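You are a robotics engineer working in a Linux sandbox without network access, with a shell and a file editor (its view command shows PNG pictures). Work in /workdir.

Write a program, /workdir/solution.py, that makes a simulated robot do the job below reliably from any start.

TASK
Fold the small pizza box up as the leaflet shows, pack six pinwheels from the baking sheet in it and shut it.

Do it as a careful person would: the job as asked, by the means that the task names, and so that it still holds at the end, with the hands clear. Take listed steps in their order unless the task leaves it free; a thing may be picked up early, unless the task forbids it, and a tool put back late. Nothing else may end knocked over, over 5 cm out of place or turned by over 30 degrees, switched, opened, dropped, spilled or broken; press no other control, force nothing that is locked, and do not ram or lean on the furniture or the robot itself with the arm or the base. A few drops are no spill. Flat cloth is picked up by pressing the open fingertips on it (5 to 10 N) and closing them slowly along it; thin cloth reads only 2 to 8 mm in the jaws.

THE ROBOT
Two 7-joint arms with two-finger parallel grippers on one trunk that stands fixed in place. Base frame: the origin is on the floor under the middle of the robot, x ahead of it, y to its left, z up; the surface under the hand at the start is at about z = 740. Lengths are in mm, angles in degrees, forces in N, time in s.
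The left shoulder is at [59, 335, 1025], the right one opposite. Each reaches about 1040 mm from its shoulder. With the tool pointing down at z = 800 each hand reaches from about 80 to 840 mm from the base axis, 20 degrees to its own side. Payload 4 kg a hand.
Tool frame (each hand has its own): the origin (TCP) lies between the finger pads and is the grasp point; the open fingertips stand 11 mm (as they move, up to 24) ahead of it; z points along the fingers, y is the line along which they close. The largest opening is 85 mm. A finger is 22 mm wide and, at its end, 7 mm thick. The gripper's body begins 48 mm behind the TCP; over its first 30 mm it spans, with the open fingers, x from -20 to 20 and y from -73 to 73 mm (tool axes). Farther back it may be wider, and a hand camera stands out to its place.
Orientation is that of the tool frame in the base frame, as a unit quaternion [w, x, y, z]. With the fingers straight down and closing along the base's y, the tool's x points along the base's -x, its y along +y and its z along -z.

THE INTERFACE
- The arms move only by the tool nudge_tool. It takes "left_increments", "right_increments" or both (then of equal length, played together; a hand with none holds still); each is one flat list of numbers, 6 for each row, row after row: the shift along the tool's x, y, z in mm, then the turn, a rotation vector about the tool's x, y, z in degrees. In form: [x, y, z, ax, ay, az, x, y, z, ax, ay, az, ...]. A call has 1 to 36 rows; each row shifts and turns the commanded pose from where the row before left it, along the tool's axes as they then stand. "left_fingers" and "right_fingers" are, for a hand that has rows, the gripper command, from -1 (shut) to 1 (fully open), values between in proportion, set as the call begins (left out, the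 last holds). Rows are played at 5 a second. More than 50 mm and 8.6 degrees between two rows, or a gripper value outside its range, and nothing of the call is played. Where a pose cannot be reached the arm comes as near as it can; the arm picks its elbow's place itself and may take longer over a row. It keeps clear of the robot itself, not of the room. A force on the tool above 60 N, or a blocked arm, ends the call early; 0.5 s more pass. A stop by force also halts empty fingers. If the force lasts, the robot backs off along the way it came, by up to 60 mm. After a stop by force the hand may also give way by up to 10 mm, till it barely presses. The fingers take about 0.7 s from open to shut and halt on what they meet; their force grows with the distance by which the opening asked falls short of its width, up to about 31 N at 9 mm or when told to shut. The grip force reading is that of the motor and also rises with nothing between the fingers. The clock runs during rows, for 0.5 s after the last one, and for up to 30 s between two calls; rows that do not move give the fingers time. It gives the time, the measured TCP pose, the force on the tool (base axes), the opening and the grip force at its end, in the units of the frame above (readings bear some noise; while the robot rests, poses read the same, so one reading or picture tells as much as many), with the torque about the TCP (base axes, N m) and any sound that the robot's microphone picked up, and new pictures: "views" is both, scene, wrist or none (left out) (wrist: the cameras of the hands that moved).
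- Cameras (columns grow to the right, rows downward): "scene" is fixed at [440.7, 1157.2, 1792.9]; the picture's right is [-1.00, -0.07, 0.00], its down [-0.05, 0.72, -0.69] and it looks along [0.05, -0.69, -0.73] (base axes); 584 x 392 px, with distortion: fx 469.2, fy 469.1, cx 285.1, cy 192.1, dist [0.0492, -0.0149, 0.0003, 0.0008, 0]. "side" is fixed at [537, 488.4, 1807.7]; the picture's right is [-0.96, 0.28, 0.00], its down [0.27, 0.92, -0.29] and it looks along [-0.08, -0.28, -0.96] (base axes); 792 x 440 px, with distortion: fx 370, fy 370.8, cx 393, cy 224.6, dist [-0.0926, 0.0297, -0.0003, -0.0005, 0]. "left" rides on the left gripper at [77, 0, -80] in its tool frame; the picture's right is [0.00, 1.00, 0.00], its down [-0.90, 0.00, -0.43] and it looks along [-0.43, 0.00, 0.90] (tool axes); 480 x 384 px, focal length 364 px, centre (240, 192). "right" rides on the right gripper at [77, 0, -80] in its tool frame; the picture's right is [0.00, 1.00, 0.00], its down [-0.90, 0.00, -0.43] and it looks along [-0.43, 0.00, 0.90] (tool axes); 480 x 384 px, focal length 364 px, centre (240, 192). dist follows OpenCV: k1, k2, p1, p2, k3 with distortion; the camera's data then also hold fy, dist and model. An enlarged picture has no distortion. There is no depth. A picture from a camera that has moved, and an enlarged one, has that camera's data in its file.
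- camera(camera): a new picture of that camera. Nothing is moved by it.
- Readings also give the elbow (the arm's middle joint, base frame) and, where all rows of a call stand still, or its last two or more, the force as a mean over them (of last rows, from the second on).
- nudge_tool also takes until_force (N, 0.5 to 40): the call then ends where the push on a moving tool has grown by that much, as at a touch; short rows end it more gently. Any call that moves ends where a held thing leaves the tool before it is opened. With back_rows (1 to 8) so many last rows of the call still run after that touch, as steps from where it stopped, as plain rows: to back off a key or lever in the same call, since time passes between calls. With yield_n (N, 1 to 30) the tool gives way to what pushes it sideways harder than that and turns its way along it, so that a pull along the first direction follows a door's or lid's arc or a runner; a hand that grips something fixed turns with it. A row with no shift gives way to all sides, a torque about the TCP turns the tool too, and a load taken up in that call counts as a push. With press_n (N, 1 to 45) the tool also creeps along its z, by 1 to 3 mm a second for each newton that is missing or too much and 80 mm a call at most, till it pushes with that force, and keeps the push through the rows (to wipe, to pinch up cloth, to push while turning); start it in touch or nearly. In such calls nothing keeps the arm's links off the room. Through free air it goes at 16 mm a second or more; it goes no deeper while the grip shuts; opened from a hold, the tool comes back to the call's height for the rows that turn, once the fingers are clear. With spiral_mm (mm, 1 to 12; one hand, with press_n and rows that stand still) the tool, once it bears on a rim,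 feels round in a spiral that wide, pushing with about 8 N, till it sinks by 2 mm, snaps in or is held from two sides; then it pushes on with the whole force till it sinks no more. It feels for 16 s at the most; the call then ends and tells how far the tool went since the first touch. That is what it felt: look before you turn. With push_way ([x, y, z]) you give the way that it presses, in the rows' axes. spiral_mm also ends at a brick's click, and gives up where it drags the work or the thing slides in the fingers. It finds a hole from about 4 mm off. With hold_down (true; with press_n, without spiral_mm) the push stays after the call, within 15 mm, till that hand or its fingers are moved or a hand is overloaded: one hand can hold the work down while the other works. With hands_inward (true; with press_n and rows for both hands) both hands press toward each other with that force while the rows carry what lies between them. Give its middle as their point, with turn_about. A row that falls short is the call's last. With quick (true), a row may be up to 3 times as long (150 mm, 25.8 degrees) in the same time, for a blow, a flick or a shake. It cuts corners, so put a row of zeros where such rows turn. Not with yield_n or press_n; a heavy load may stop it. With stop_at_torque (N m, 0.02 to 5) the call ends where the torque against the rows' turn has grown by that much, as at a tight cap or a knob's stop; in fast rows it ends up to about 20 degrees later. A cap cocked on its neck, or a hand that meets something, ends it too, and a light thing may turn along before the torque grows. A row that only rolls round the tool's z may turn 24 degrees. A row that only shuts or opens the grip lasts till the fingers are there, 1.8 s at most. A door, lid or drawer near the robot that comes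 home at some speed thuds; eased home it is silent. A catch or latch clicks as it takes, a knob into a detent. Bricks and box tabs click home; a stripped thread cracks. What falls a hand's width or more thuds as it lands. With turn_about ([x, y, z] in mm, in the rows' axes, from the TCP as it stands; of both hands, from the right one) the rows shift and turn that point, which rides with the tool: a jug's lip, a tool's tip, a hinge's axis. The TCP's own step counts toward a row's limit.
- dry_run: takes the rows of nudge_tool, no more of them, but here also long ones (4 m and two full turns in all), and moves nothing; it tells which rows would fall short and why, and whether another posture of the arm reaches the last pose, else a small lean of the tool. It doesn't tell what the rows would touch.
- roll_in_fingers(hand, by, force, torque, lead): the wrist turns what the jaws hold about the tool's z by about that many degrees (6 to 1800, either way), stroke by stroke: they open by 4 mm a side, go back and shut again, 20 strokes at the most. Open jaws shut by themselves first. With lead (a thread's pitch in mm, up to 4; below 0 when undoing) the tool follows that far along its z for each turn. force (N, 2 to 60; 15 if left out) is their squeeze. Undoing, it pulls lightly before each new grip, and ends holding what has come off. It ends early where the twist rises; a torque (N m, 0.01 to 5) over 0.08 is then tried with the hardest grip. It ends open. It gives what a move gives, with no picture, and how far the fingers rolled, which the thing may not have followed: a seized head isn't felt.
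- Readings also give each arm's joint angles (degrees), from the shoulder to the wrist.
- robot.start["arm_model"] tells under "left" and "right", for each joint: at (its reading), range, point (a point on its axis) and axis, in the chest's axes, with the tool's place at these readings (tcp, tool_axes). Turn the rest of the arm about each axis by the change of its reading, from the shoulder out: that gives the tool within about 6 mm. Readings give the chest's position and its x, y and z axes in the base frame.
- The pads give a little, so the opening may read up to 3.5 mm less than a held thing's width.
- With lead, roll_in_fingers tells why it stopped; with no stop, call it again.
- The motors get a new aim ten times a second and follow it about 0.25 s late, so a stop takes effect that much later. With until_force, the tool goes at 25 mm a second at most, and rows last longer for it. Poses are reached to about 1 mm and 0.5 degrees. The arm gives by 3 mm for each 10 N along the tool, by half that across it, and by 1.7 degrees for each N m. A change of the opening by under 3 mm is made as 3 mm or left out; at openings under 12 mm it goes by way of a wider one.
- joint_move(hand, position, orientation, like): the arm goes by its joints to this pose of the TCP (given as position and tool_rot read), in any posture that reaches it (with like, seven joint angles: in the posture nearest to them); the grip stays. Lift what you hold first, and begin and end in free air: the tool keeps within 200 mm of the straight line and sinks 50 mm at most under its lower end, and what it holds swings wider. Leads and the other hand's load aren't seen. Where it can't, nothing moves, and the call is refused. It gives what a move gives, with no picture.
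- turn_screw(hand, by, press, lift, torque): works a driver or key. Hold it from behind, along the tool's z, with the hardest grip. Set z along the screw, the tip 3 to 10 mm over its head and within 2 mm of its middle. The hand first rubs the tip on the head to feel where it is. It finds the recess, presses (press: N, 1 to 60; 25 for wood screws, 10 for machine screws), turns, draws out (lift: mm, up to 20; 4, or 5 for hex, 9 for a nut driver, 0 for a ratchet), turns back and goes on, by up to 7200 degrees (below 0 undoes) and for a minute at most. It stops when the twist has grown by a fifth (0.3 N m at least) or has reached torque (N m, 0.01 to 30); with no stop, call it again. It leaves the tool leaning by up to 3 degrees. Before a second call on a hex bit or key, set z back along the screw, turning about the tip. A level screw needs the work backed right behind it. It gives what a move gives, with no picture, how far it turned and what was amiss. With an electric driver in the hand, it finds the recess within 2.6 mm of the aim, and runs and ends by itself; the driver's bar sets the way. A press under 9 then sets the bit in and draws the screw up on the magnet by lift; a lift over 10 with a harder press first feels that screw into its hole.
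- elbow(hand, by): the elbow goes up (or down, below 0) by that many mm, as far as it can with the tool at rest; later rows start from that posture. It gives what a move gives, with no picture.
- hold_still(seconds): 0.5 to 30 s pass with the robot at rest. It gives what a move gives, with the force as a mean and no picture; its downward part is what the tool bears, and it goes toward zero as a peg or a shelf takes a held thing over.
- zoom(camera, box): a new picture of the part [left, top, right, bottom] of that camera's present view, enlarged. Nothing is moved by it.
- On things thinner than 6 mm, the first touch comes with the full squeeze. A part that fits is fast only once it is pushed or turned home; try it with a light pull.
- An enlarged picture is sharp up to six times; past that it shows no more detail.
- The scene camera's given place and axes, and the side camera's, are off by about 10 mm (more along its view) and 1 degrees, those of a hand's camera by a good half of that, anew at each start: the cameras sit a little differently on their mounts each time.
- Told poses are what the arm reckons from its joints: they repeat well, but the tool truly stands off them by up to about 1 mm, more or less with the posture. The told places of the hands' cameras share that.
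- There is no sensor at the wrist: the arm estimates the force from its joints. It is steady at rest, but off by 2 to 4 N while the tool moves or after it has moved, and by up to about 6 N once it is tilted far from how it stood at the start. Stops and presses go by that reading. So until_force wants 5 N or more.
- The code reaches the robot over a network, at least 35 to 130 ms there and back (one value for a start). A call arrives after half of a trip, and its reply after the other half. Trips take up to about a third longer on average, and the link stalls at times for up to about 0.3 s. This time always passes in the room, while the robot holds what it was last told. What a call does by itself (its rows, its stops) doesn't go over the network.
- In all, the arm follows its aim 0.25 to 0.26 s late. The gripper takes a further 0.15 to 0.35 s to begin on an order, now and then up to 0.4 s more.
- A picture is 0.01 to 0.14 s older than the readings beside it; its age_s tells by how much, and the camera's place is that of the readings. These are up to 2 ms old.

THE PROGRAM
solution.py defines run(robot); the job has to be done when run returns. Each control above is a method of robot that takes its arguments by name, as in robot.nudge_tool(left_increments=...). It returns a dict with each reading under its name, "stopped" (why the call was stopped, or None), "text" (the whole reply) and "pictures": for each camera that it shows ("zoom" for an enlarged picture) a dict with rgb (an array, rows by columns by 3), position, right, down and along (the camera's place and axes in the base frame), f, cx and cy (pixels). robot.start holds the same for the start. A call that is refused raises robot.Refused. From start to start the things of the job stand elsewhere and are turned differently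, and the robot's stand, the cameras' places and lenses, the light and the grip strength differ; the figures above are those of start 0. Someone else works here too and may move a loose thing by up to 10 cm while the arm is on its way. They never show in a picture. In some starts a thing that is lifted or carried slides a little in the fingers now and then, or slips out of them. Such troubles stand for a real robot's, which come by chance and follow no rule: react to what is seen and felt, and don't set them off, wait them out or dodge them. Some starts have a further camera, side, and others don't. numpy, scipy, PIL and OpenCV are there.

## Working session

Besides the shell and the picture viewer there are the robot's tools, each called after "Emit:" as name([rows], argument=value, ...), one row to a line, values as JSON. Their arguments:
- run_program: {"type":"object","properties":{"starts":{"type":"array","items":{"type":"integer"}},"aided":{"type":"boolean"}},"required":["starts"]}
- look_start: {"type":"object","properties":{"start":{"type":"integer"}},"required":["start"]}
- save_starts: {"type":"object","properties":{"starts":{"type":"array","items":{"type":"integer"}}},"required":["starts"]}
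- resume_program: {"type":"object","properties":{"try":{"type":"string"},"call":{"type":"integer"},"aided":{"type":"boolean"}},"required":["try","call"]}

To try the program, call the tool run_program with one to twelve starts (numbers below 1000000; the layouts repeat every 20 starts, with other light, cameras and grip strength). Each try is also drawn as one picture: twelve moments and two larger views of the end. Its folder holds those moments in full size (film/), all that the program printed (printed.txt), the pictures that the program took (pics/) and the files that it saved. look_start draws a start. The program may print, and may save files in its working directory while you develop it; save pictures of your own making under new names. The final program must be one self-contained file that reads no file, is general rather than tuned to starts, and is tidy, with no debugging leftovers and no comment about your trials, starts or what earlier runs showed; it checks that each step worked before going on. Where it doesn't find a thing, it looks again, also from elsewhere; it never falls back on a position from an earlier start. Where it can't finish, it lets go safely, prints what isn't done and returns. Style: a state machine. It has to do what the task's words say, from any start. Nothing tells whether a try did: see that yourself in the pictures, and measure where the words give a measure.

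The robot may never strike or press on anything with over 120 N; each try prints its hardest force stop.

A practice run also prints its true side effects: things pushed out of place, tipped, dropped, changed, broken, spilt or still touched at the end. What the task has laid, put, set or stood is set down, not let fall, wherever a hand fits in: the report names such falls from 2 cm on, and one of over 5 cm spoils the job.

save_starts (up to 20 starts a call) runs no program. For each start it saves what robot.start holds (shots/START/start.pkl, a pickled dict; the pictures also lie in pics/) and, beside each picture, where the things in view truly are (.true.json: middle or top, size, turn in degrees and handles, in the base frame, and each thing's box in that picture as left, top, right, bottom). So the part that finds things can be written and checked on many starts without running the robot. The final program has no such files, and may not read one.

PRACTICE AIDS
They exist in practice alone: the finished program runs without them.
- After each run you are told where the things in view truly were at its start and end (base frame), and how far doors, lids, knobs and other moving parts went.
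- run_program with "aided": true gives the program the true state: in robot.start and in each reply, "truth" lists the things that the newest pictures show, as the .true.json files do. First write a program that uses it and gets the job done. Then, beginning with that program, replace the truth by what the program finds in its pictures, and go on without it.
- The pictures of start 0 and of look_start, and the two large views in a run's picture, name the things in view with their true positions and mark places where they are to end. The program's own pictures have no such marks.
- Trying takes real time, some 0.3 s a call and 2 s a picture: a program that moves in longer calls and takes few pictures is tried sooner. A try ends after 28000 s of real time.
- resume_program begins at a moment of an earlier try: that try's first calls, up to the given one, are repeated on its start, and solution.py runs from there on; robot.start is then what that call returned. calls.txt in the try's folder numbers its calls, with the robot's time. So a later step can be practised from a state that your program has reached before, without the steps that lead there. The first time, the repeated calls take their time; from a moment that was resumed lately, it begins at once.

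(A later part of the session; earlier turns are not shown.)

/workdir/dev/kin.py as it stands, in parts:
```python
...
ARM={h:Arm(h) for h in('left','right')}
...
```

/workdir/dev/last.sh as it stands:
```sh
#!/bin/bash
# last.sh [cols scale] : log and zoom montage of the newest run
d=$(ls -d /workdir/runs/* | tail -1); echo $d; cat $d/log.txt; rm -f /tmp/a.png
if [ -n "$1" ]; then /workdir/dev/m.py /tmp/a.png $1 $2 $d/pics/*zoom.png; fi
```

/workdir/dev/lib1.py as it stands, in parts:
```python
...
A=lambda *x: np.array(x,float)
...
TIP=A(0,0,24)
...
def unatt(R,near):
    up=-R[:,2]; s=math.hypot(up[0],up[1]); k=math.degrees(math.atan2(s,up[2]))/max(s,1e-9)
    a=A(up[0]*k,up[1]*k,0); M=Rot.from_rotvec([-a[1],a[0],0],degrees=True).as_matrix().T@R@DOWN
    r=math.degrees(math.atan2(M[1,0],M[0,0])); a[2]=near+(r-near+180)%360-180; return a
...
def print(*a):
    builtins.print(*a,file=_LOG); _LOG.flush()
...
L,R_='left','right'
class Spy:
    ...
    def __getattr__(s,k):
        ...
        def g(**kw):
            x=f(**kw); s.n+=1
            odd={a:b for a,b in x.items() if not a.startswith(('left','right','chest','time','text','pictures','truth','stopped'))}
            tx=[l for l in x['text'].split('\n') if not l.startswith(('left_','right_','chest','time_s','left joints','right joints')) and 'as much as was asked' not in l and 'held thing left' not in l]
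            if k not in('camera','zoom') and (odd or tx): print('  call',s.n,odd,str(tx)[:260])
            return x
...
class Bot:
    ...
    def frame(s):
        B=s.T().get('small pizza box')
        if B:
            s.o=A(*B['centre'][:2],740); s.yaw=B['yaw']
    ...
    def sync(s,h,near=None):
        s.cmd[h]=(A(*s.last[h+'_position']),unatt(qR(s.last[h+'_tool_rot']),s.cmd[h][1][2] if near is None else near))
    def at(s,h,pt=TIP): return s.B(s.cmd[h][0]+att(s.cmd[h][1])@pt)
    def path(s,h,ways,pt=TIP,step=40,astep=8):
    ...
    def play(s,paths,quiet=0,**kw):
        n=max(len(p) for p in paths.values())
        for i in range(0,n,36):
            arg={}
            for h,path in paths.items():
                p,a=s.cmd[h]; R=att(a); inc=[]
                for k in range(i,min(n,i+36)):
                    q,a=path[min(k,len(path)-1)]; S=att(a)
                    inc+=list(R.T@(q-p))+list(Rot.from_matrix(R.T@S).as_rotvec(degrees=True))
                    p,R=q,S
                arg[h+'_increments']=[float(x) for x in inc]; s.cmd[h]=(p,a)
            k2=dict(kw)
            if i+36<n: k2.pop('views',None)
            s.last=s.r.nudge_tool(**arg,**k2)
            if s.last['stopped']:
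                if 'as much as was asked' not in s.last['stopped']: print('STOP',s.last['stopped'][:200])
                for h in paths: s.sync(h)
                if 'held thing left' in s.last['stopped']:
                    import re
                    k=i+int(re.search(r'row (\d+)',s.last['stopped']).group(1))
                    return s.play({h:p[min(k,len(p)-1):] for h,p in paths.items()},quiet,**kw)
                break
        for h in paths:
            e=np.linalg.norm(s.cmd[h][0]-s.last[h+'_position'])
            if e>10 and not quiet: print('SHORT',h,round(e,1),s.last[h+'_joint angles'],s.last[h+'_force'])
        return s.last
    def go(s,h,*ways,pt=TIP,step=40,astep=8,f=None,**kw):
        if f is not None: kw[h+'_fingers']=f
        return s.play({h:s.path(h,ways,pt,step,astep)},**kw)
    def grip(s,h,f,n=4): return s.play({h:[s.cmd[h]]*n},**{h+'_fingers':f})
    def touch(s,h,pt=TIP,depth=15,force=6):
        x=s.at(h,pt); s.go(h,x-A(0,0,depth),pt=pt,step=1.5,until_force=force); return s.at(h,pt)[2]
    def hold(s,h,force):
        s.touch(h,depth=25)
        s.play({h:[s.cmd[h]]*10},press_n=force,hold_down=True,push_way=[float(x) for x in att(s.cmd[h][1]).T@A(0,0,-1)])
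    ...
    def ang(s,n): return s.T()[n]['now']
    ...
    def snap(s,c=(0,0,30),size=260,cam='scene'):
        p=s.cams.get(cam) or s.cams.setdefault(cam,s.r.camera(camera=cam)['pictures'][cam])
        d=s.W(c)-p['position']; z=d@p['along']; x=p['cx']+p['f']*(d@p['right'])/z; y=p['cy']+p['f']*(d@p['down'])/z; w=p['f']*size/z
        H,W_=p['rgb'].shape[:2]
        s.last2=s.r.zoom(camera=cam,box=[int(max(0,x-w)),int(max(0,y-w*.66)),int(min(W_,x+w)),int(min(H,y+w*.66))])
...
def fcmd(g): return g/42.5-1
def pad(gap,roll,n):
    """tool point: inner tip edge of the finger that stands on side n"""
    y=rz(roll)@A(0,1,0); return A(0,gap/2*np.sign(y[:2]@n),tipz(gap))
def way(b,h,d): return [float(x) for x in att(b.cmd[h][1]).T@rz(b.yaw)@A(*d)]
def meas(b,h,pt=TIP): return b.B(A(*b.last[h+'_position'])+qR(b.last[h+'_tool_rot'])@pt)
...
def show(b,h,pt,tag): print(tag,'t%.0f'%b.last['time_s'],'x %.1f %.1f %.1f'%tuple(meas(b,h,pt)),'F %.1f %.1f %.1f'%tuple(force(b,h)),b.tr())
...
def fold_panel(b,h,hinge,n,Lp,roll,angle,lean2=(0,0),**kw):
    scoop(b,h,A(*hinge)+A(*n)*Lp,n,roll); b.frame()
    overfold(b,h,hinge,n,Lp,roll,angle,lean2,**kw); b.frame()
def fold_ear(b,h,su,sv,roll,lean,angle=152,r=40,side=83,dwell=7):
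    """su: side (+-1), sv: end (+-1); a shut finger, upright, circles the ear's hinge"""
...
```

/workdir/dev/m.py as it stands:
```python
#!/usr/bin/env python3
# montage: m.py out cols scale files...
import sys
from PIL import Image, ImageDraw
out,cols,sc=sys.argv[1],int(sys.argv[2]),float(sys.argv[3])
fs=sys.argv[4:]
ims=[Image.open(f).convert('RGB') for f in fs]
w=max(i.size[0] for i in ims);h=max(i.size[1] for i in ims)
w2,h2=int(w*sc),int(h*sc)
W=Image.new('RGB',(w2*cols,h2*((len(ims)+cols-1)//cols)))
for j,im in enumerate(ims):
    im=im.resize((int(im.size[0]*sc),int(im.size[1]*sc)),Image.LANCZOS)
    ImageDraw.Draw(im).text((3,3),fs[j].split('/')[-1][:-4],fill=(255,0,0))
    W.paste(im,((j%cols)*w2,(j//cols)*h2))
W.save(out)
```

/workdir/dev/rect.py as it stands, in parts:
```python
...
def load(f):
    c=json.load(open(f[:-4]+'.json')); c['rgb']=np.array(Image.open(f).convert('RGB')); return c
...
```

```bash
cd /workdir; dev/last.sh 3 0.7 | sed 's/[LR]FE=[-0-9.]* //g; s/\(FW\|WT\|IW\|LS\|RS\)=[-0-9.]* //g'
```

```text
/workdir/runs/034_start7
ear over l e 0.7 -0.1 1.0 F -1.9 -0.8 -0.5 g 0.0 | box 462,180,741 y0 t0 LBE=-4.9 
set box 462,181,741 y0 t0 LBE=-4.9 
ear over l e 0.0 1.2 1.1 F 1.5 1.4 -1.9 g 0.0 | box 462,181,741 y0 t0 LBE=149.2 
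set box 462,181,741 y0 t0 LBE=86.9 
  call 18 {'stops so far': 1} ['stops so far: 1', 'stopped in row 10 (right hand): the arm was blocked (hand on something outside); the commanded pose is now the measured one']
STOP stopped in row 10 (right hand): the arm was blocked (hand on something outside); the commanded pose is now the measured one
  call 19 {'stops so far': 1} ['stops so far: 1']
  call 20 {'stops so far': 1} ['stops so far: 1']
  call 21 {'stops so far': 1} ['stops so far: 1']
  call 22 {'stops so far': 1} ['stops so far: 1']
  call 23 {'stops so far': 1} ['stops so far: 1']
press z0=0.2 t323 x 121.0 263.3 0.0 F 7.3 2.1 8.5 box 461,186,742 y1 t0 LBE=86.8 
  call 24 {'stops so far': 1} ['stops so far: 1']
back t324 x 134.3 262.7 2.5 F -1.7 0.5 -1.5 box 460,186,742 y2 t0 LBE=86.8 
  call 25 {'stops so far': 1} ['stops so far: 1']
  call 26 {'stops so far': 1} ['stops so far: 1']
  call 27 {'stops so far': 1} ['stops so far: 1']
  call 28 {'stops so far': 1} ['stops so far: 1']
  call 29 {'stops so far': 1} ['stops so far: 1']
press z0=-0.0 t333 x 123.0 262.4 -0.2 F 8.5 0.8 9.2 box 456,184,742 y3 t0 LBE=86.8 
  call 30 {'stops so far': 1} ['stops so far: 1']
back t335 x 134.9 262.0 2.3 F -1.7 1.1 -1.1 box 456,184,742 y3 t0 LBE=86.8 
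  call 31 {'stops so far': 1} ['stops so far: 1']
  call 32 {'stops so far': 1} ['stops so far: 1']
  call 33 {'stops so far': 1} ['stops so far: 1']
  call 34 {'stops so far': 1} ['stops so far: 1']
  call 35 {'stops so far': 1} ['stops so far: 1']
press z0=0.6 t344 x 119.9 262.5 0.1 F 8.4 0.8 7.3 box 452,182,742 y5 t0 LBE=86.8 
  call 36 {'stops so far': 1} ['stops so far: 1']
back t345 x 136.9 261.8 3.5 F -0.1 -0.3 -0.1 box 452,182,742 y5 t0 LBE=86.8 
  call 37 {'stops so far': 1} ['stops so far: 1']
  call 38 {'stops so far': 1} ['stops so far: 1']
  call 39 {'stops so far': 1} ['stops so far: 1']
  call 40 {'stops so far': 1} ['stops so far: 1']
  call 41 {'stops so far': 1} ['stops so far: 1']
press z0=0.4 t354 x 122.0 262.2 0.2 F 8.8 1.4 8.2 box 448,180,741 y6 t0 LBE=86.8 
  call 42 {'stops so far': 1} ['stops so far: 1']
back t355 x 136.0 262.5 2.9 F -1.4 1.7 -0.5 box 447,180,742 y6 t0 LBE=86.8 Traceback (most recent call last):
  File "/workdir/dev/m.py", line 7, in <module>
    ims=[Image.open(f).convert('RGB') for f in fs]
         ~~~~~~~~~~^^^
    fp = builtins.open(filename, "rb")
FileNotFoundError: [Errno 2] No such file or directory: '/workdir/runs/034_start7/pics/*zoom.png'
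```

View /tmp/a.png

```text
The path /tmp/a.png does not exist. Please provide a valid path.
```

View /workdir/runs/034_start7/film.png

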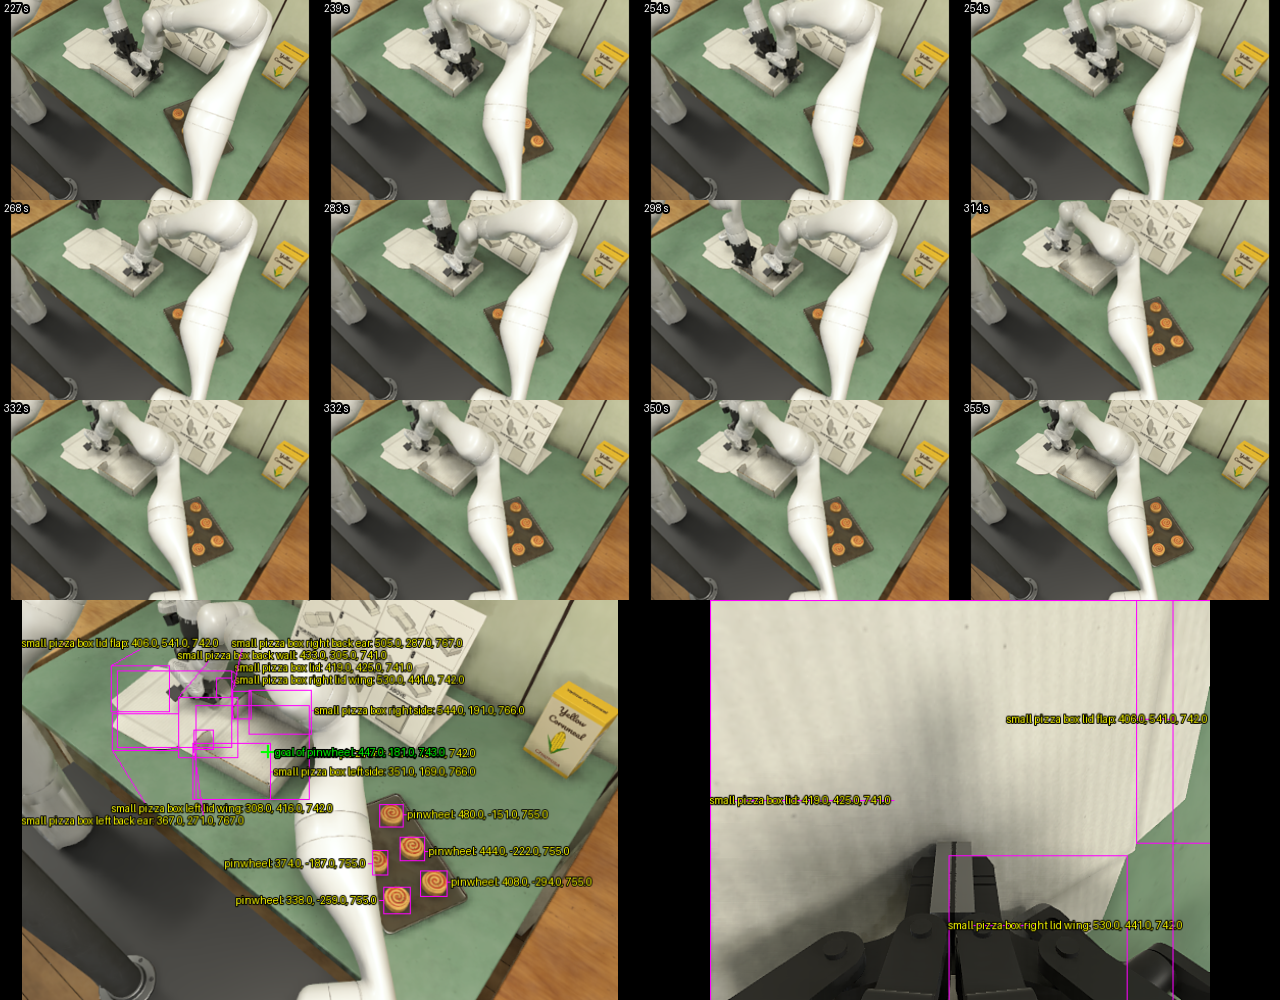

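```bash
cd /workdir; sed -i "s/'pictures','truth','stopped'))}/'pictures','truth','stop'))}/; s/'time_s','left joints','right joints'))/'time_s','left joints','right joints','stops so'))/" dev/lib1.py; sed -n 114,118p runs/034_start7/calls.txt; cat dev/lib1.py > solution.py; cat >> solution.py <<'E'
def run(robot):
    b=Bot(robot)
    b.go(R_,(0,-20,110),(0,255,110,0,-40,0)); print(b.last['right_joint angles'])
    b.go(R_,(0,255,20,0,-40,0),step=15); b.hold(R_,40); b.frame(); show(b,R_,TIP,'hold')
    v=meas(b,R_)[1]
    fold_panel(b,L,(92.7,v),(1,0),42,270,150,lean2=(8,15))
    b.snap((0,200,30),260)
    b.go(L,(120,330,160,0,20,270),(-140,330,160,0,20,270))
    fold_panel(b,L,(-92.7,meas(b,R_)[1]),(-1,0),42,270,150,lean2=(-8,15))
    b.snap((0,200,30),260)
    b.go(L,(-100,380,160,0,20,270),(0,400,120,0,10,180))
    fold_panel(b,L,(meas(b,R_)[0],343.5),(0,1),40.5,180,160,lean2=(0,10))
    b.go(L,(0,440,120,0,10,180))
    b.snap((0,200,30),260)
E
```

```text
114 303.6 s nudge_tool
115 306.9 s nudge_tool
116 310.4 s nudge_tool
117 313.5 s nudge_tool
118 315.4 s nudge_tool
```

Emit:
resume_program(try="runs/034_start7", call=116, aided=true)

```text
start 7: the program crashed; ended at 438 s after 62 calls; force stops 0; side effects: pizzabox lid is still touched; picture: runs/035_start7/film.png
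truly, at the start (base frame, mm): small pizza box middle [453.0, 176.0, 741.0], turned 0.0 degrees; pinwheel middle [374.0, -187.0, 755.0], turned 144.0 degrees; small pizza box inside top [453.0, 178.0, 743.0], turned 0.0 degrees; pinwheel middle [408.0, -294.0, 755.0], turned 133.0 degrees; pinwheel middle [480.0, -151.0, 755.0], turned -162.0 degrees; pinwheel middle [444.0, -222.0, 755.0], turned -23.0 degrees; pinwheel middle [338.0, -259.0, 755.0], turned -109.0 degrees; pinwheel middle [410.0, -116.0, 755.0], turned -106.0 degrees; small pizza box right front ear middle [574.0, 48.0, 741.0], turned to -0.0 degrees (shut 90.0, open 0.0); small pizza box right side middle [575.0, 176.0, 741.0], turned to 0.0 degrees (shut 90.0, open 0.0); small pizza box front wall middle [453.0, 50.0, 741.0], turned to -0.0 degrees (shut 90.0, open 0.0); small pizza box wall top middle [452.0, 22.0, 741.0], turned to -0.0 degrees (shut 90.0, open 0.0); small pizza box inner wall middle [452.0, -5.0, 741.0], turned to 0.0 degrees (shut 90.0, open 0.0); pizza box leaflet middle [775.0, 113.0, 873.0], turned -94.0 degrees; baking sheet middle [409.0, -205.0, 744.0], turned 153.0 degrees; box of yellow cornmeal middle [835.0, -330.0, 825.0], turned -100.0 degrees
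truly, at the end (base frame, mm): small pizza box middle [443.0, 185.0, 742.0], turned 4.0 degrees; pinwheel middle [374.0, -187.0, 755.0], turned 144.0 degrees; small pizza box inside top [443.0, 186.0, 743.0], turned 4.0 degrees; pinwheel middle [408.0, -294.0, 755.0], turned 133.0 degrees; pinwheel middle [480.0, -151.0, 755.0], turned -162.0 degrees; pinwheel middle [444.0, -222.0, 755.0], turned -23.0 degrees; pinwheel middle [338.0, -259.0, 755.0], turned -109.0 degrees; small pizza box left lid wing middle [313.0, 426.0, 741.0], turned to 0.0 degrees (shut 90.0, open 0.0); small pizza box lid middle [425.0, 431.0, 741.0], turned to 0.0 degrees (shut 90.0, open 0.0); small pizza box right lid wing middle [535.0, 443.0, 742.0], turned to 0.0 degrees (shut 90.0, open 0.0); small pizza box back wall middle [434.0, 311.0, 742.0], turned to -0.0 degrees (shut 90.0, open 0.0); small pizza box lid flap middle [416.0, 547.0, 742.0], turned to 0.1 degrees (shut 90.0, open 0.0); small pizza box right back ear middle [505.0, 289.0, 767.0], turned to 87.2 degrees (shut 90.0, open 0.0); small pizza box left back ear middle [366.0, 279.0, 767.0], turned to 86.8 degrees (shut 90.0, open 0.0); small pizza box right side middle [540.0, 192.0, 766.0], turned to 88.8 degrees (shut 90.0, open 0.0); small pizza box left side middle [347.0, 177.0, 766.0], turned to 88.8 degrees (shut 90.0, open 0.0)
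truly, parts that move: small pizza box right front ear turns from 90 (shut) to 0 (open) degrees: -0 at the start, -0 to -0 on the way, -0 at the end; small pizza box right side turns from 90 (shut) to 0 (open) degrees: 0 at the start, 0 to 88.8 on the way, 88.8 at the end; small pizza box front wall turns from 90 (shut) to 0 (open) degrees: -0 at the start, -0 to 89.5 on the way, 89.5 at the end; small pizza box wall top turns from 90 (shut) to 0 (open) degrees: -0 at the start, -0 to 79.7 on the way, 79.7 at the end; small pizza box inner wall turns from 90 (shut) to 0 (open) degrees: 0 at the start, 0 to 99.3 on the way, 99.3 at the end; small pizza box back wall turns from 90 (shut) to 0 (open) degrees: 0 at the start, 0 to 0 on the way, -0 at the end; small pizza box left front ear turns from 90 (shut) to 0 (open) degrees: 89.6 at the start, 89.6 to 89.6 on the way, 89.6 at the end; small pizza box left side turns from 90 (shut) to 0 (open) degrees: 88.8 at the start, 88.8 to 88.8 on the way, 88.8 at the end
Traceback (most recent call last):
  File "solution.py", line 212, in run
    fold_panel(b,L,(-92.7,meas(b,R_)[1]),(-1,0),42,270,150,lean2=(-8,15))
    ~~~~~~~~~~^^^^^^^^^^^^^^^^^^^^^^^^^^^^^^^^^^^^^^^^^^^^^^^^^^^^^^^^^^^
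  File "solution.py", line 156, in fold_panel
    scoop(b,h,A(*hinge)+A(*n)*Lp,n,roll); b.frame()
    ~~~~~^^^^^^^^^^^^^^^^^^^^^^^^^^^^^^^
  File "solution.py", line 142, in scoop
    raise RuntimeError('scoop')
RuntimeError: scoop
```

```bash
cd /workdir; dev/last.sh 3 0.7 2>&1| sed 's/[LR][FB]E=[-0-9.]* //g; s/\(FW\|WT\|IW\|LS\|RS\)=[-0-9.]* //g'
```

```text
/workdir/runs/035_start7
[40.7, 73.2, -52.2, 40.4, 33.5, 43.8, 116.1]
  call 4 {} ['stopped in row 10 (right hand): the arm was blocked (hand on something outside); the commanded pose is now the measured one']
STOP stopped in row 10 (right hand): the arm was blocked (hand on something outside); the commanded pose is now the measured one
hold t322 x 0.4 254.5 6.0 F -2.6 -0.8 0.4 box 465,187,742 y0 t0 
press z0=0.5 t332 x 120.1 254.8 -0.1 F 7.7 1.4 8.9 box 459,185,742 y1 t0 
back t333 x 135.7 254.9 2.9 F -0.8 1.0 0.2 box 459,185,742 y1 t0 
press z0=0.5 t342 x 120.6 254.6 0.0 F 8.6 0.3 8.2 box 454,184,742 y2 t0 
back t344 x 137.2 254.4 2.7 F -1.6 -0.5 0.1 box 454,184,742 y3 t0 
press z0=0.5 t353 x 124.4 254.7 0.0 F 9.9 0.7 8.4 box 449,183,742 y4 t0 
back t354 x 135.3 254.2 3.3 F -1.8 1.1 -2.2 box 449,183,742 y4 t0 
press z0=0.3 t363 x 128.8 255.3 0.2 F 14.2 1.9 5.0 box 446,184,742 y4 t0 
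up t369 x 119.3 255.5 22.7 F 14.6 1.5 -8.0 box 442,184,742 y5 t0 
back t370 x 136.9 254.5 24.3 F -1.4 0.6 -1.1 box 442,183,742 y5 t0 
over t377 x 67.5 254.6 18.1 F 1.1 0.8 -0.1 box 440,184,742 y5 t0 
set box 440,184,742 y5 t0 
press z0=0.2 t400 x -143.0 255.6 -1.7 F -9.3 6.3 25.4 box 440,185,742 y5 t0 
back t401 x -132.4 254.1 7.4 F 1.8 2.5 -2.6 box 440,185,742 y5 t0 
press z0=0.4 t410 x -141.2 254.0 -0.2 F -10.8 1.4 21.3 box 440,185,742 y5 t0 
up t416 x -52.9 255.4 29.8 F -0.8 1.4 -2.4 box 443,184,742 y4 t0 
back t419 x -142.9 255.2 39.5 F 1.2 0.5 -0.7 box 443,184,742 y4 t0 
press z0=0.4 t427 x -140.3 255.0 -0.4 F -9.3 5.4 25.9 box 443,184,742 y4 t0 
back t428 x -133.4 254.7 7.4 F -0.5 -0.5 -1.5 box 443,184,742 y4 t0 
press z0=0.3 t437 x -140.8 254.3 -0.3 F -9.7 3.3 24.8 box 443,185,742 y4 t0 
back t438 x -134.1 254.7 7.8 F -0.2 0.3 -2.5 box 443,185,742 y4 t0 
```

```bash
cd /workdir
cat dev/kin.py; python3 - <<'E'
import json,glob,numpy as np
for i in range(20):
    T={}
    for f in glob.glob(f'shots/{i}/pics/*.true.json')+glob.glob(f'shots/{i}/*.true.json'):
        d=json.load(open(f)); d=d['things'] if isinstance(d,dict) else d
        for x in d: T.setdefault(x['name'],x)
    g=lambda n:(*[int(v) for v in T[n]['centre'][:2]],int(T[n]['yaw'])) if n in T else None
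    print(i,'box',g('small pizza box'),'sheet',g('baking sheet'),'leaf',g('pizza box leaflet'),[ (n,g(n)) for n in T if not n.startswith(('small','pinw','baking','pizza'))])
E
```

```text
import numpy as np, pickle
from scipy.spatial.transform import Rotation as Rot
from scipy.optimize import least_squares
def rz(a): return Rot.from_euler('z',a,degrees=True).as_matrix()
def ry(a): return Rot.from_euler('y',a,degrees=True).as_matrix()
def rx(a): return Rot.from_euler('x',a,degrees=True).as_matrix()
DOWN=np.diag([-1.,1,-1])
S=pickle.load(open('/workdir/shots/7/start.pkl','rb'))
class Arm:
    def __init__(s,h):
        m=S['arm_model'][h]; s.h=h
        s.at=np.array(m['at']); s.rng=np.array(m['range']); s.pt=np.array(m['point'])+[0,0,1025]; s.ax=np.array(m['axis'])
        s.tcp=np.array(m['tcp'])+[0,0,1025]; s.R0=np.array(m['tool_axes']).T
        s.ax/=np.linalg.norm(s.ax,axis=1)[:,None]
        s.K=[np.array([[0,-a[2],a[1]],[a[2],0,-a[0]],[-a[1],a[0],0]]) for a in s.ax]
    def fk(s,q):
        R=np.eye(3);t=np.zeros(3);P=[];A=[]
        for i in range(7):
            P.append(R@s.pt[i]+t);A.append(R@s.ax[i])
            a=np.radians(q[i]-s.at[i]); K=s.K[i]; E=np.eye(3)+np.sin(a)*K+(1-np.cos(a))*K@K
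            t=t+R@(s.pt[i]-E@s.pt[i]); R=R@E
        return R@s.tcp+t,R@s.R0,np.array(P),np.array(A)
    def ik(s,p,R,q0=None,free7=True,iters=60,elbow=1.0):
        q=np.array(s.at if q0 is None else q0,float)
        lo,hi=s.rng[:,0]+3,s.rng[:,1]-3
        for it in range(iters):
            x,X,P,A=s.fk(q)
            e=np.r_[p-x,200*Rot.from_matrix(R@X.T).as_rotvec()]
            J=np.vstack([np.cross(A,x-P).T,200*A.T])
            n=np.linalg.norm(e)
            Ji=J.T@np.linalg.inv(J@J.T+100*np.eye(6))
            dq=Ji@(e*min(1,80/max(n,1e-9)))
            g=np.zeros(7); g[:3]=np.cross(A[:3],P[3]-P[:3])@np.array([0,.25 if s.h=='left' else -.25,1])/420*.3*elbow
            g[5]-=np.sign(q[5])*max(0,abs(q[5])-100)/60
            if it<iters-12: dq+=(np.eye(7)-Ji@J)@g
            q=q+np.degrees(dq); q7=q[6]; q=np.clip(q,lo,hi)
            if free7: q[6]=q7
        x,X,P,A=s.fk(q)
        err=np.linalg.norm(np.r_[p-x,200*Rot.from_matrix(R@X.T).as_rotvec()])
        q[6]=(q[6]+180)%360-180
        return q,err,P
ARM={h:Arm(h) for h in('left','right')}
if __name__=='__main__':
    np.set_printoptions(suppress=True,precision=0,linewidth=150)
    print(ARM['left'].fk([-8.2, 84.3, -116.4, 74.6, 86.5, 117.3, 175.4])[0],'555 141 912')
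    print(ARM['right'].fk([22.9, 34.5, -39.3, 106.7, 47.9, 17.3, 70.7])[0],'398 143 910')
    for h,pts in (('left',[(300,200),(300,50),(450,200),(600,200),(650,50),(450,450),(450,-50),(350,550)]),('right',[(300,200),(300,0),(450,200),(600,100),(450,-50),(450,-300)])):
        for x,y in pts:
            q,e,P=ARM[h].ik(np.array([x,y,764.]),DOWN); print(h,x,y,q,round(e,1),P[3])
0 box (429, 259, 9) sheet None leaf None []
1 box (393, 225, -10) sheet (442, -163, 164) leaf (698, 222, -94) []
2 box (546, 216, 30) sheet None leaf None []
3 box (400, 273, 16) sheet (428, -110, 17) leaf (766, 277, -71) []
4 box (378, 111, -3) sheet (456, -261, -42) leaf None []
5 box (393, 239, 10) sheet (579, -170, 133) leaf None []
6 box (376, 48, 1) sheet (454, -343, -140) leaf None []
7 box (453, 176, 0) sheet (409, -205, 153) leaf (775, 113, -94) [('box of yellow cornmeal', (835, -330, -100))]
8 box (402, 193, -13) sheet (468, -203, -116) leaf (751, 184, -103) []
9 box (456, 140, -16) sheet (455, -301, -66) leaf None []
10 box (487, 183, 28) sheet (418, -205, 24) leaf (799, 135, -87) []
11 box (442, 171, 20) sheet None leaf (731, 160, -95) []
12 box (331, 171, 4) sheet (433, -275, 158) leaf (745, 107, -78) [('box of yellow cornmeal', (835, -380, -100))]
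13 box (397, 183, -15) sheet (435, -172, 56) leaf (768, 178, -85) [('box of yellow cornmeal', (835, -330, -100))]
14 box (420, 247, 2) sheet (497, -163, -101) leaf (726, 262, -101) []
15 box (395, 308, -28) sheet (510, -131, 114) leaf None [('box of yellow cornmeal', (885, -230, -100))]
16 box (397, 259, 13) sheet (508, -119, -150) leaf None []
17 box (401, 255, 2) sheet None leaf (712, 305, -101) []
18 box (377, 213, -7) sheet (505, -180, -113) leaf (735, 269, -85) []
19 box (440, 217, -1) sheet None leaf (739, 168, -87) []
```

```bash
cd /workdir; python3 - <<'E'
import sys; sys.path.insert(0,'dev')
from kin import *
np.set_printoptions(suppress=True,precision=0,linewidth=150)
for h in('left','right'):
    a=ARM[h]; print(h,a.rng.T); print(a.pt.T); print(a.tcp)
    print([round(np.linalg.norm(a.pt[i+1]-a.pt[i])) for i in range(6)],np.linalg.norm(a.tcp-a.pt[5]),np.linalg.norm(a.pt[5]-a.pt[3]),np.linalg.norm(a.pt[3]-a.pt[1]))
E
cat dev/rect.py | head -40
```

```text
left [[-175. -126. -175.    2. -175. -117. -175.]
 [ 175.  126.  175.  145.  175.  117.  175.]]
[[  60.   61.  182.  298.  454.  535.  535.]
 [ 330.  335.  322.  298.  164.   98.   98.]
 [ 897. 1025. 1197. 1371. 1336. 1317. 1149.]]
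[ 535.   98. 1007.]
[129, 210, 211, 209, 106, 167] 309.50008077543373 314.4423635580931 420.7784809136512
right [[-175. -126. -175.    2. -175. -117. -175.]
 [ 175.  126.  175.  145.  175.  117.  175.]]
[[  60.   57.  174.  293.  463.  551.  551.]
 [-330. -334. -418. -491. -372. -314. -314.]
 [ 897. 1025. 1179. 1336. 1315. 1302. 1135.]]
[ 551. -314.  992.]
[129, 210, 210, 209, 106, 167] 309.5000161550884 314.44233175576085 420.80815106173975
import numpy as np, json, cv2, sys
from PIL import Image
def load(f):
    c=json.load(open(f[:-4]+'.json')); c['rgb']=np.array(Image.open(f).convert('RGB')); return c
def proj(c,P):
    d=P-np.array(c['position']); x=d@np.array(c['right']); y=d@np.array(c['down']); z=d@np.array(c['along'])
    x=x/z;y=y/z
    if c.get('dist') is not None:
        k1,k2,p1,p2,k3=c['dist']; r2=x*x+y*y; g=1+k1*r2+k2*r2*r2+k3*r2**3
        x,y=x*g+2*p1*x*y+p2*(r2+2*x*x), y*g+p1*(r2+2*y*y)+2*p2*x*y
    return np.stack([c['cx']+c['f']*x,c['cy']+c.get('fy',c['f'])*y],-1)
def rect(c,o,yaw,ur,vr,s,z=743):
    a=np.radians(yaw); U=np.array([np.cos(a),np.sin(a),0]);V=np.array([-np.sin(a),np.cos(a),0])
    u=np.arange(ur[0],ur[1],1/s);v=np.arange(vr[0],vr[1],1/s)
    P=np.array([o[0],o[1],z])+u[:,None,None]*U+v[None,:,None]*V
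    m=(proj(c,P)-0.5).astype(np.float32)
    return cv2.remap(c['rgb'],m[...,0],m[...,1],cv2.INTER_CUBIC)
```

```bash
cd /workdir; cat >> dev/lib1.py <<'E'
UU=A(1,0,0)
def dv(a): return A(0,math.cos(math.radians(a)),math.sin(math.radians(a)))
def lidf(g,lam=0): return A(0,101.4,1.5)+49.1*dv(g),dv(g+lam),dv(g+lam+90)
def pose(p,z,x,near):
    z=z/np.linalg.norm(z); x=x-z*(x@z); x/=np.linalg.norm(x)
    return (*p,*unatt(np.c_[x,np.cross(z,x),z],near))
def raise_lid(b,h=L,roll=180,u=0):
    n=A(0,1); gap=60; pt=pad(gap,roll,n); P=lambda v,z,l=5:(u,v,z,0,l,roll)
    b.go(h,P(392,60),P(392,8),pt=pt,f=fcmd(gap)); z=b.touch(h,pt)
    b.go(h,P(386,z-1.5),pt=pt,step=2)
    b.play({h:[b.cmd[h]]*8},press_n=10,push_way=way(b,h,(0,-.97,-.25)),quiet=1); show(b,h,pt,'press')
    b.go(h,b.at(h,pt)+A(0,0,22),pt=pt,step=1.2,press_n=9,push_way=way(b,h,(0,-1,0)),quiet=1); show(b,h,pt,'up')
    x=b.at(h,pt); b.go(h,(*x,0,42,roll),pt=pt,astep=4,quiet=1); show(b,h,pt,'lean')
    b.go(h,x+A(0,-6,4),pt=pt,step=2,quiet=1); show(b,h,pt,'in'); b.sync(h)
    def arc(g):
        l=min(42,85-g); return (*(A(u,101.4,1.5)+282.6*dv(g)-1.5*dv(g+90)-16*dv(90-l)),0,l,roll)
    b.go(h,*[arc(g) for g in range(10,93,4)],pt=pt,step=20); show(b,h,pt,'raised'); b.snap((0,150,120),300)
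    b.last=b.r.hold_still(seconds=4)
    b.go(h,*[arc(g) for g in range(86,53,-4)],pt=pt,step=20)
    b.go(h,b.at(h,pt)+60*dv(54),pt=pt,views='both'); show(b,h,pt,'left')
def twist_wing(b,h,su,g,lam,angle=125,r=28,s=150):
    H,e,nn=lidf(g,lam); r0=180 if su>0 else 0
    def P(a,s=s):
        t=math.radians(a); w=su*UU*math.cos(t)+nn*math.sin(t); tau=math.radians(-5+30*a/120)
        return pose(H+su*92.7*UU+s*e+r*w,-(e*math.cos(tau)+w*math.sin(tau)),w,r0-su*a)
    b.go(h,P(0,260),f=fcmd(60)); b.go(h,P(0,s+5),step=20); b.grip(h,fcmd(6),5); show(b,h,TIP,'fork g%s'%b.last[h+'_finger_gap'])
    for a0 in range(0,angle,42):
        b.go(h,*[P(a) for a in range(a0+6,min(angle,a0+42)+1,6)],astep=6); show(b,h,TIP,'tw')
    b.snap((0,150,120),300); b.last=b.r.hold_still(seconds=4)
    b.go(h,*[P(a) for a in range(angle-8,int(angle*.52),-8)]); show(b,h,TIP,'back')
    b.grip(h,fcmd(24)); b.sync(h); b.go(h,P(angle*.52,260),views='both'); show(b,h,TIP,'set')
def twist_flap(b,h,g,lam,angle=120,g1=32,roll=180,u=0):
    def P(a,g,r=11):
        H,e,nn=lidf(g,lam); t=math.radians(a); w=e*math.cos(t)+nn*math.sin(t)
        return pose(H+u*UU+193*e+r*w,-w,UU if roll==180 else -UU,roll)
    b.go(h,P(0,g,90),f=fcmd(60)); b.go(h,P(0,g,16),step=20); b.grip(h,fcmd(6),5); show(b,h,TIP,'fork g%s'%b.last[h+'_finger_gap'])
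    G=lambda a: g+(g1-g)*min(1,a/90)
    for a0 in range(0,angle,42):
        b.go(h,*[P(a,G(a)) for a in range(a0+6,min(angle,a0+42)+1,6)],astep=6); show(b,h,TIP,'tw')
    b.snap((0,150,120),300); b.last=b.r.hold_still(seconds=4)
    a1=int(angle*.52)
    b.go(h,*[P(a,g1+(g-8-g1)*(angle-a)/(angle-a1)) for a in range(angle-8,a1,-8)]); show(b,h,TIP,'back')
    b.grip(h,fcmd(24)); b.sync(h); b.go(h,P(a1,g-8,90),views='both'); show(b,h,TIP,'set')
E
cat dev/lib1.py > solution.py; cat >> solution.py <<'E'
def run(robot):
    b=Bot(robot)
    b.go(L,(0,400,120,0,5,180))
    raise_lid(b); b.frame()
    g,lam=b.ang('back wall'),b.ang('lid')
    twist_wing(b,L,1,g,lam,126); b.frame()
    twist_wing(b,L,-1,g,lam,126); b.frame()
    twist_flap(b,L,g,lam)
    b.snap((0,150,120),300)
E
cat > dev/f.sh <<'E'
#!/bin/bash
/workdir/dev/last.sh $1 $2 2>&1| sed 's/[LR][FB]E=[-0-9.]* //g; s/\(FW\|WT\|IW\|LS\|RS\)=[-0-9.]* //g'
E
chmod +x dev/f.sh
```

```text
(no output)
```

Emit:
resume_program(try="runs/034_start7", call=115, aided=true)

```text
start 7: the program ran to its end; ended at 415 s after 48 calls; force stops 7, the hardest at 82 N; side effects: pizzabox lid is still touched; picture: runs/036_start7/film.png
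truly, at the start (base frame, mm): small pizza box middle [453.0, 176.0, 741.0], turned 0.0 degrees; pinwheel middle [374.0, -187.0, 755.0], turned 144.0 degrees; small pizza box inside top [453.0, 178.0, 743.0], turned 0.0 degrees; pinwheel middle [408.0, -294.0, 755.0], turned 133.0 degrees; pinwheel middle [480.0, -151.0, 755.0], turned -162.0 degrees; pinwheel middle [444.0, -222.0, 755.0], turned -23.0 degrees; pinwheel middle [338.0, -259.0, 755.0], turned -109.0 degrees; pinwheel middle [410.0, -116.0, 755.0], turned -106.0 degrees; small pizza box right front ear middle [574.0, 48.0, 741.0], turned to -0.0 degrees (shut 90.0, open 0.0); small pizza box right side middle [575.0, 176.0, 741.0], turned to 0.0 degrees (shut 90.0, open 0.0); small pizza box front wall middle [453.0, 50.0, 741.0], turned to -0.0 degrees (shut 90.0, open 0.0); small pizza box wall top middle [452.0, 22.0, 741.0], turned to -0.0 degrees (shut 90.0, open 0.0); small pizza box inner wall middle [452.0, -5.0, 741.0], turned to 0.0 degrees (shut 90.0, open 0.0); pizza box leaflet middle [775.0, 113.0, 873.0], turned -94.0 degrees; baking sheet middle [409.0, -205.0, 744.0], turned 153.0 degrees; box of yellow cornmeal middle [835.0, -330.0, 825.0], turned -100.0 degrees
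truly, at the end (base frame, mm): small pizza box middle [455.0, 123.0, 742.0], turned -1.0 degrees; pinwheel middle [374.0, -187.0, 755.0], turned 144.0 degrees; small pizza box inside top [455.0, 125.0, 743.0], turned -1.0 degrees; pinwheel middle [408.0, -294.0, 755.0], turned 133.0 degrees; pinwheel middle [480.0, -151.0, 755.0], turned -162.0 degrees; pinwheel middle [444.0, -222.0, 755.0], turned -23.0 degrees; pinwheel middle [338.0, -259.0, 755.0], turned -109.0 degrees; small pizza box lid middle [460.0, 370.0, 741.0], turned to 0.0 degrees (shut 90.0, open 0.0); small pizza box lid flap middle [463.0, 487.0, 742.0], turned to 0.1 degrees (shut 90.0, open 0.0); small pizza box right lid wing middle [572.0, 371.0, 742.0], turned to 0.1 degrees (shut 90.0, open 0.0); small pizza box left lid wing middle [349.0, 376.0, 742.0], turned to 0.1 degrees (shut 90.0, open 0.0); small pizza box back wall middle [458.0, 249.0, 742.0], turned to -0.0 degrees (shut 90.0, open 0.0); small pizza box right back ear middle [527.0, 221.0, 767.0], turned to 86.9 degrees (shut 90.0, open 0.0); small pizza box left back ear middle [388.0, 225.0, 767.0], turned to 86.5 degrees (shut 90.0, open 0.0); small pizza box right side middle [552.0, 121.0, 766.0], turned to 88.8 degrees (shut 90.0, open 0.0); small pizza box left side middle [358.0, 125.0, 766.0], turned to 88.8 degrees (shut 90.0, open 0.0)
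truly, parts that move: small pizza box right front ear turns from 90 (shut) to 0 (open) degrees: -0 at the start, -0 to -0 on the way, -0 at the end; small pizza box right side turns from 90 (shut) to 0 (open) degrees: 0 at the start, 0 to 88.8 on the way, 88.8 at the end; small pizza box front wall turns from 90 (shut) to 0 (open) degrees: -0 at the start, -0 to 89.5 on the way, 89.5 at the end; small pizza box wall top turns from 90 (shut) to 0 (open) degrees: -0 at the start, -0 to 79.7 on the way, 79.7 at the end; small pizza box inner wall turns from 90 (shut) to 0 (open) degrees: 0 at the start, 0 to 99.3 on the way, 99.3 at the end; small pizza box back wall turns from 90 (shut) to 0 (open) degrees: 0 at the start, 0 to 0 on the way, -0 at the end; small pizza box left front ear turns from 90 (shut) to 0 (open) degrees: 89.6 at the start, 89.6 to 89.6 on the way, 89.6 at the end; small pizza box left side turns from 90 (shut) to 0 (open) degrees: 88.8 at the start, 88.8 to 88.8 on the way, 88.8 at the end
```

```bash
cd /workdir; dev/f.sh 3 0.6
```

```text
/workdir/runs/036_start7
press t318 x 1.3 380.7 0.3 F 0.1 6.1 6.4 box 462,178,741 y0 t0 
up t322 x 0.4 345.1 18.8 F -0.7 2.4 -1.7 box 462,166,742 y0 t0 
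lean t325 x 0.4 345.5 18.4 F -1.6 -1.6 -2.8 box 462,166,742 y0 t0 
in t326 x -0.5 338.7 22.3 F 0.5 -0.6 -3.3 box 462,166,742 y0 t0 
  call 9 {} ['left hand out of reach, approached as far as the arm can: row 18 (row 18: the arm would meet the other arm; short by 20.0 mm and 4.0 degrees)']
SHORT left 101.2 [-23.8, 17.2, -11.2, 93.9, -12.6, 72.8, 16.9] [-0.2, 1.3, -2.7]
raised t330 x -0.1 197.6 251.7 F -0.2 1.3 -2.7 box 462,166,742 y0 t0 
SHORT left 100.3 [-51.8, 50.4, -10.9, 75.5, -27.5, 92.6, 50.8] [-0.5, -1.5, -3.6]
SHORT left 121.7 [-54.0, 52.4, -10.2, 63.7, -26.6, 102.7, 48.1] [-1.4, -2.0, -3.9]
left t339 x 0.4 375.9 181.0 F -1.4 -2.0 -3.9 box 462,166,742 y0 t0 
  call 15 {} ['left hand out of reach, approached as far as the arm can: row 5 (row 5: joint 6 at its end (1 is at the shoulder); short by 25.0 mm and 4.0 degrees)']
SHORT left 90.1 [-59.6, 100.5, -63.8, 23.1, 2.9, 117.3, 29.0] [-0.5, -0.9, -4.0]
SHORT left 83.4 [-66.9, 95.8, -63.5, 56.3, 4.2, 91.3, 26.7] [-0.1, 12.5, 18.1]
SHORT left 81.7 [-66.9, 96.3, -63.2, 56.7, 4.4, 90.8, 27.1] [-1.7, 6.2, 8.2]
fork g6.1 t346 x 57.2 281.3 42.1 F -1.7 6.2 8.2 box 455,123,742 y-1 t0 
SHORT left 82.0 [-62.0, 98.2, -71.9, 51.2, 13.4, 99.9, 63.3] [-1.4, -1.1, -5.4]
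tw t350 x 49.0 267.3 54.5 F -1.4 -1.1 -5.4 box 455,123,742 y-1 t0 
SHORT left 82.5 [-69.1, 95.3, -82.2, 67.5, 28.0, 89.9, 93.1] [0.8, -1.1, -3.0]
tw t353 x 31.3 265.9 63.6 F 0.8 -1.1 -3.0 box 455,123,742 y-1 t0 
SHORT left 82.1 [-85.3, 100.3, -91.0, 92.3, 43.8, 71.2, 118.2] [0.4, 0.0, -1.5]
tw t355 x 11.5 267.8 58.4 F 0.4 0.0 -1.5 box 455,123,742 y-1 t0 
SHORT left 82.1 [-65.1, 95.9, -78.3, 59.5, 22.6, 95.5, 84.3] [-1.0, -1.4, -4.5]
back t362 x 37.3 266.8 61.4 F -1.0 -1.4 -4.5 box 455,123,742 y-1 t0 
SHORT left 82.2 [-65.2, 95.7, -78.3, 60.0, 22.8, 95.1, 84.4] [0.2, -0.4, -5.1]
  call 25 {} ['left hand out of reach, approached as far as the arm can: row 3 (row 3: joint 6 at its end (1 is at the shoulder); short by 10.0 mm and 2.0 degrees)']
SHORT left 75.5 [-53.3, 99.4, -68.7, 21.8, 13.0, 117.5, 96.4] [1.2, -1.0, -4.1]
set t365 x 73.6 345.0 43.3 F 1.2 -1.0 -4.1 box 455,123,742 y-1 t0 
  call 26 {} ['stopped in row 13 (left hand): the force on the tool passed its limit at 68 N (the readings are from after the stop); the commanded pose is now the measured one']
STOP stopped in row 13 (left hand): the force on the tool passed its limit at 68 N (the readings are from after the stop); the commanded pose is now the measured one
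  call 27 {} ['left hand out of reach, approached as far as the arm can: row 5 (row 5: joint 2, 7 at its end (1 is at the shoulder); short by 12.0 mm and 4.0 degrees)', 'stopped in row 5 (left hand): the force on the tool passed its limit at 82 N (the readings are from aft
STOP stopped in row 5 (left hand): the force on the tool passed its limit at 82 N (the readings are from after the stop); the commanded pose is now the measured one
fork g5.2 t372 x -89.4 360.3 45.8 F -2.0 -1.2 -4.1 box 455,123,742 y-1 t0 
  call 29 {} ['left hand out of reach, approached as far as the arm can: row 3 (row 3: joint 2, 7 at its end (1 is at the shoulder); short by 25.0 mm and 5.0 degrees)', 'stopped in row 3 (left hand): the force on the tool passed its limit at 70 N (the readings are from aft
STOP stopped in row 3 (left hand): the force on the tool passed its limit at 70 N (the readings are from after the stop); the commanded pose is now the measured one
tw t373 x -99.1 349.7 44.7 F -0.7 -1.7 -3.5 box 455,123,742 y-1 t0 
tw t377 x -94.5 300.3 30.1 F -2.1 -1.6 -3.7 box 455,123,742 y-1 t0 
tw t380 x -76.3 299.8 24.7 F -1.7 0.1 -3.0 box 455,123,742 y-1 t0 
back t386 x -103.8 300.0 31.3 F 0.0 -1.3 4.8 box 455,123,742 y-1 t0 
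SHORT left 10.0 [-88.1, 104.2, -77.3, 63.3, 24.9, 104.0, 136.6] [-4.5, -20.9, 27.8]
set t390 x -102.2 402.4 31.6 F -4.1 -21.0 27.8 box 455,123,742 y-1 t0 
  call 37 {} ['stopped in row 6 (left hand): the force on the tool passed its limit at 77 N (the readings are from after the stop); the commanded pose is now the measured one']
STOP stopped in row 6 (left hand): the force on the tool passed its limit at 77 N (the readings are from after the stop); the commanded pose is now the measured one
  call 38 {} ['stopped in row 8 (left hand): the force on the tool passed its limit at 77 N (the readings are from after the stop); the commanded pose is now the measured one']
STOP stopped in row 8 (left hand): the force on the tool passed its limit at 77 N (the readings are from after the stop); the commanded pose is now the measured one
fork g6.7 t396 x -30.4 403.5 42.4 F -0.8 0.8 -4.4 box 455,123,742 y-1 t0 
  call 40 {} ['stopped in row 8 (left hand): the force on the tool passed its limit at 63 N (the readings are from after the stop); the commanded pose is now the measured one']
STOP stopped in row 8 (left hand): the force on the tool passed its limit at 63 N (the readings are from after the stop); the commanded pose is now the measured one
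tw t398 x 2.9 384.9 33.2 F -1.0 -0.4 -4.9 box 455,123,742 y-1 t0 
tw t403 x 0.7 312.2 138.7 F -1.3 7.3 0.6 box 455,123,742 y-1 t0 
  call 42 {} ['left hand out of reach, approached as far as the arm can: row 3 (row 3: the arm would meet the other arm; short by 2.0 mm and 3.0 degrees)']
SHORT left 30.8 [-8.3, 27.7, -21.7, 109.3, 44.6, 59.8, -39.6] [0.0, 14.4, 3.0]
tw t404 x 1.1 310.8 144.6 F -0.3 14.4 3.0 box 455,123,742 y-1 t0 
  call 45 {} ['stopped in row 7 (left hand): the force on the tool passed its limit at 76 N (the readings are from after the stop) (hand on the other arm); the commanded pose is now the measured one']
STOP stopped in row 7 (left hand): the force on the tool passed its limit at 76 N (the readings are from after the stop) (hand on the other arm); the commanded pose is now the measured one
back t411 x 3.5 306.7 103.9 F -0.1 3.1 2.8 box 455,124,742 y-1 t0 
set t415 x 0.6 392.1 39.1 F -0.7 -1.5 -2.6 box 455,123,742 y-1 t0 
```

View /tmp/a.png

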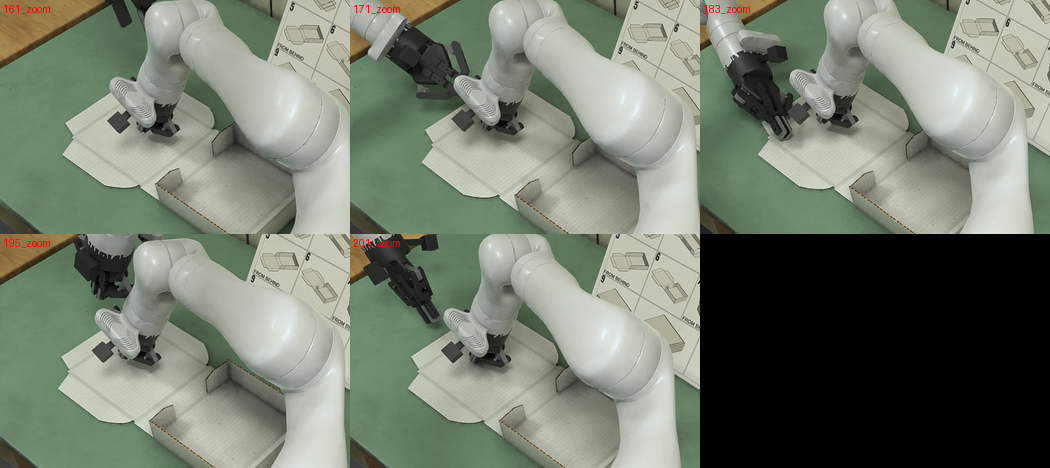

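```bash
cd /workdir; python3 - <<'E'
s=open('dev/lib1.py').read()
s=s.replace("""s.last[h+'_joint angles'],s.last[h+'_force'])
""","""s.last[h+'_joint angles'],s.last[h+'_force'])
            if e>30 and not quiet: raise RuntimeError('short')
""")
s=s.replace("""                for h in paths: s.sync(h)
""","""                for h in paths: s.sync(h)
                if 'passed its limit' in s.last['stopped']: raise RuntimeError('force')
""")
s=s.replace("""if 'as much as was asked' not in s.last['stopped']: print('STOP',s.last['stopped'][:200])""","pass")
open('dev/lib1.py','w').write(s)
E
cat dev/lib1.py > solution.py; cat >> solution.py <<'E'
def run(robot):
    b=Bot(robot); show(b,R_,TIP,'holder')
    b.go(L,(0,400,120,0,5,180))
    raise_lid(b); b.frame()
    g,lam=b.ang('back wall'),b.ang('lid')
    if g<30: return
    twist_wing(b,L,1,g,lam,126); b.frame()
    twist_wing(b,L,-1,g,lam,126); b.frame()
    twist_flap(b,L,g,lam)
    b.snap((0,150,120),300)
E
```

```text
(no output)
```

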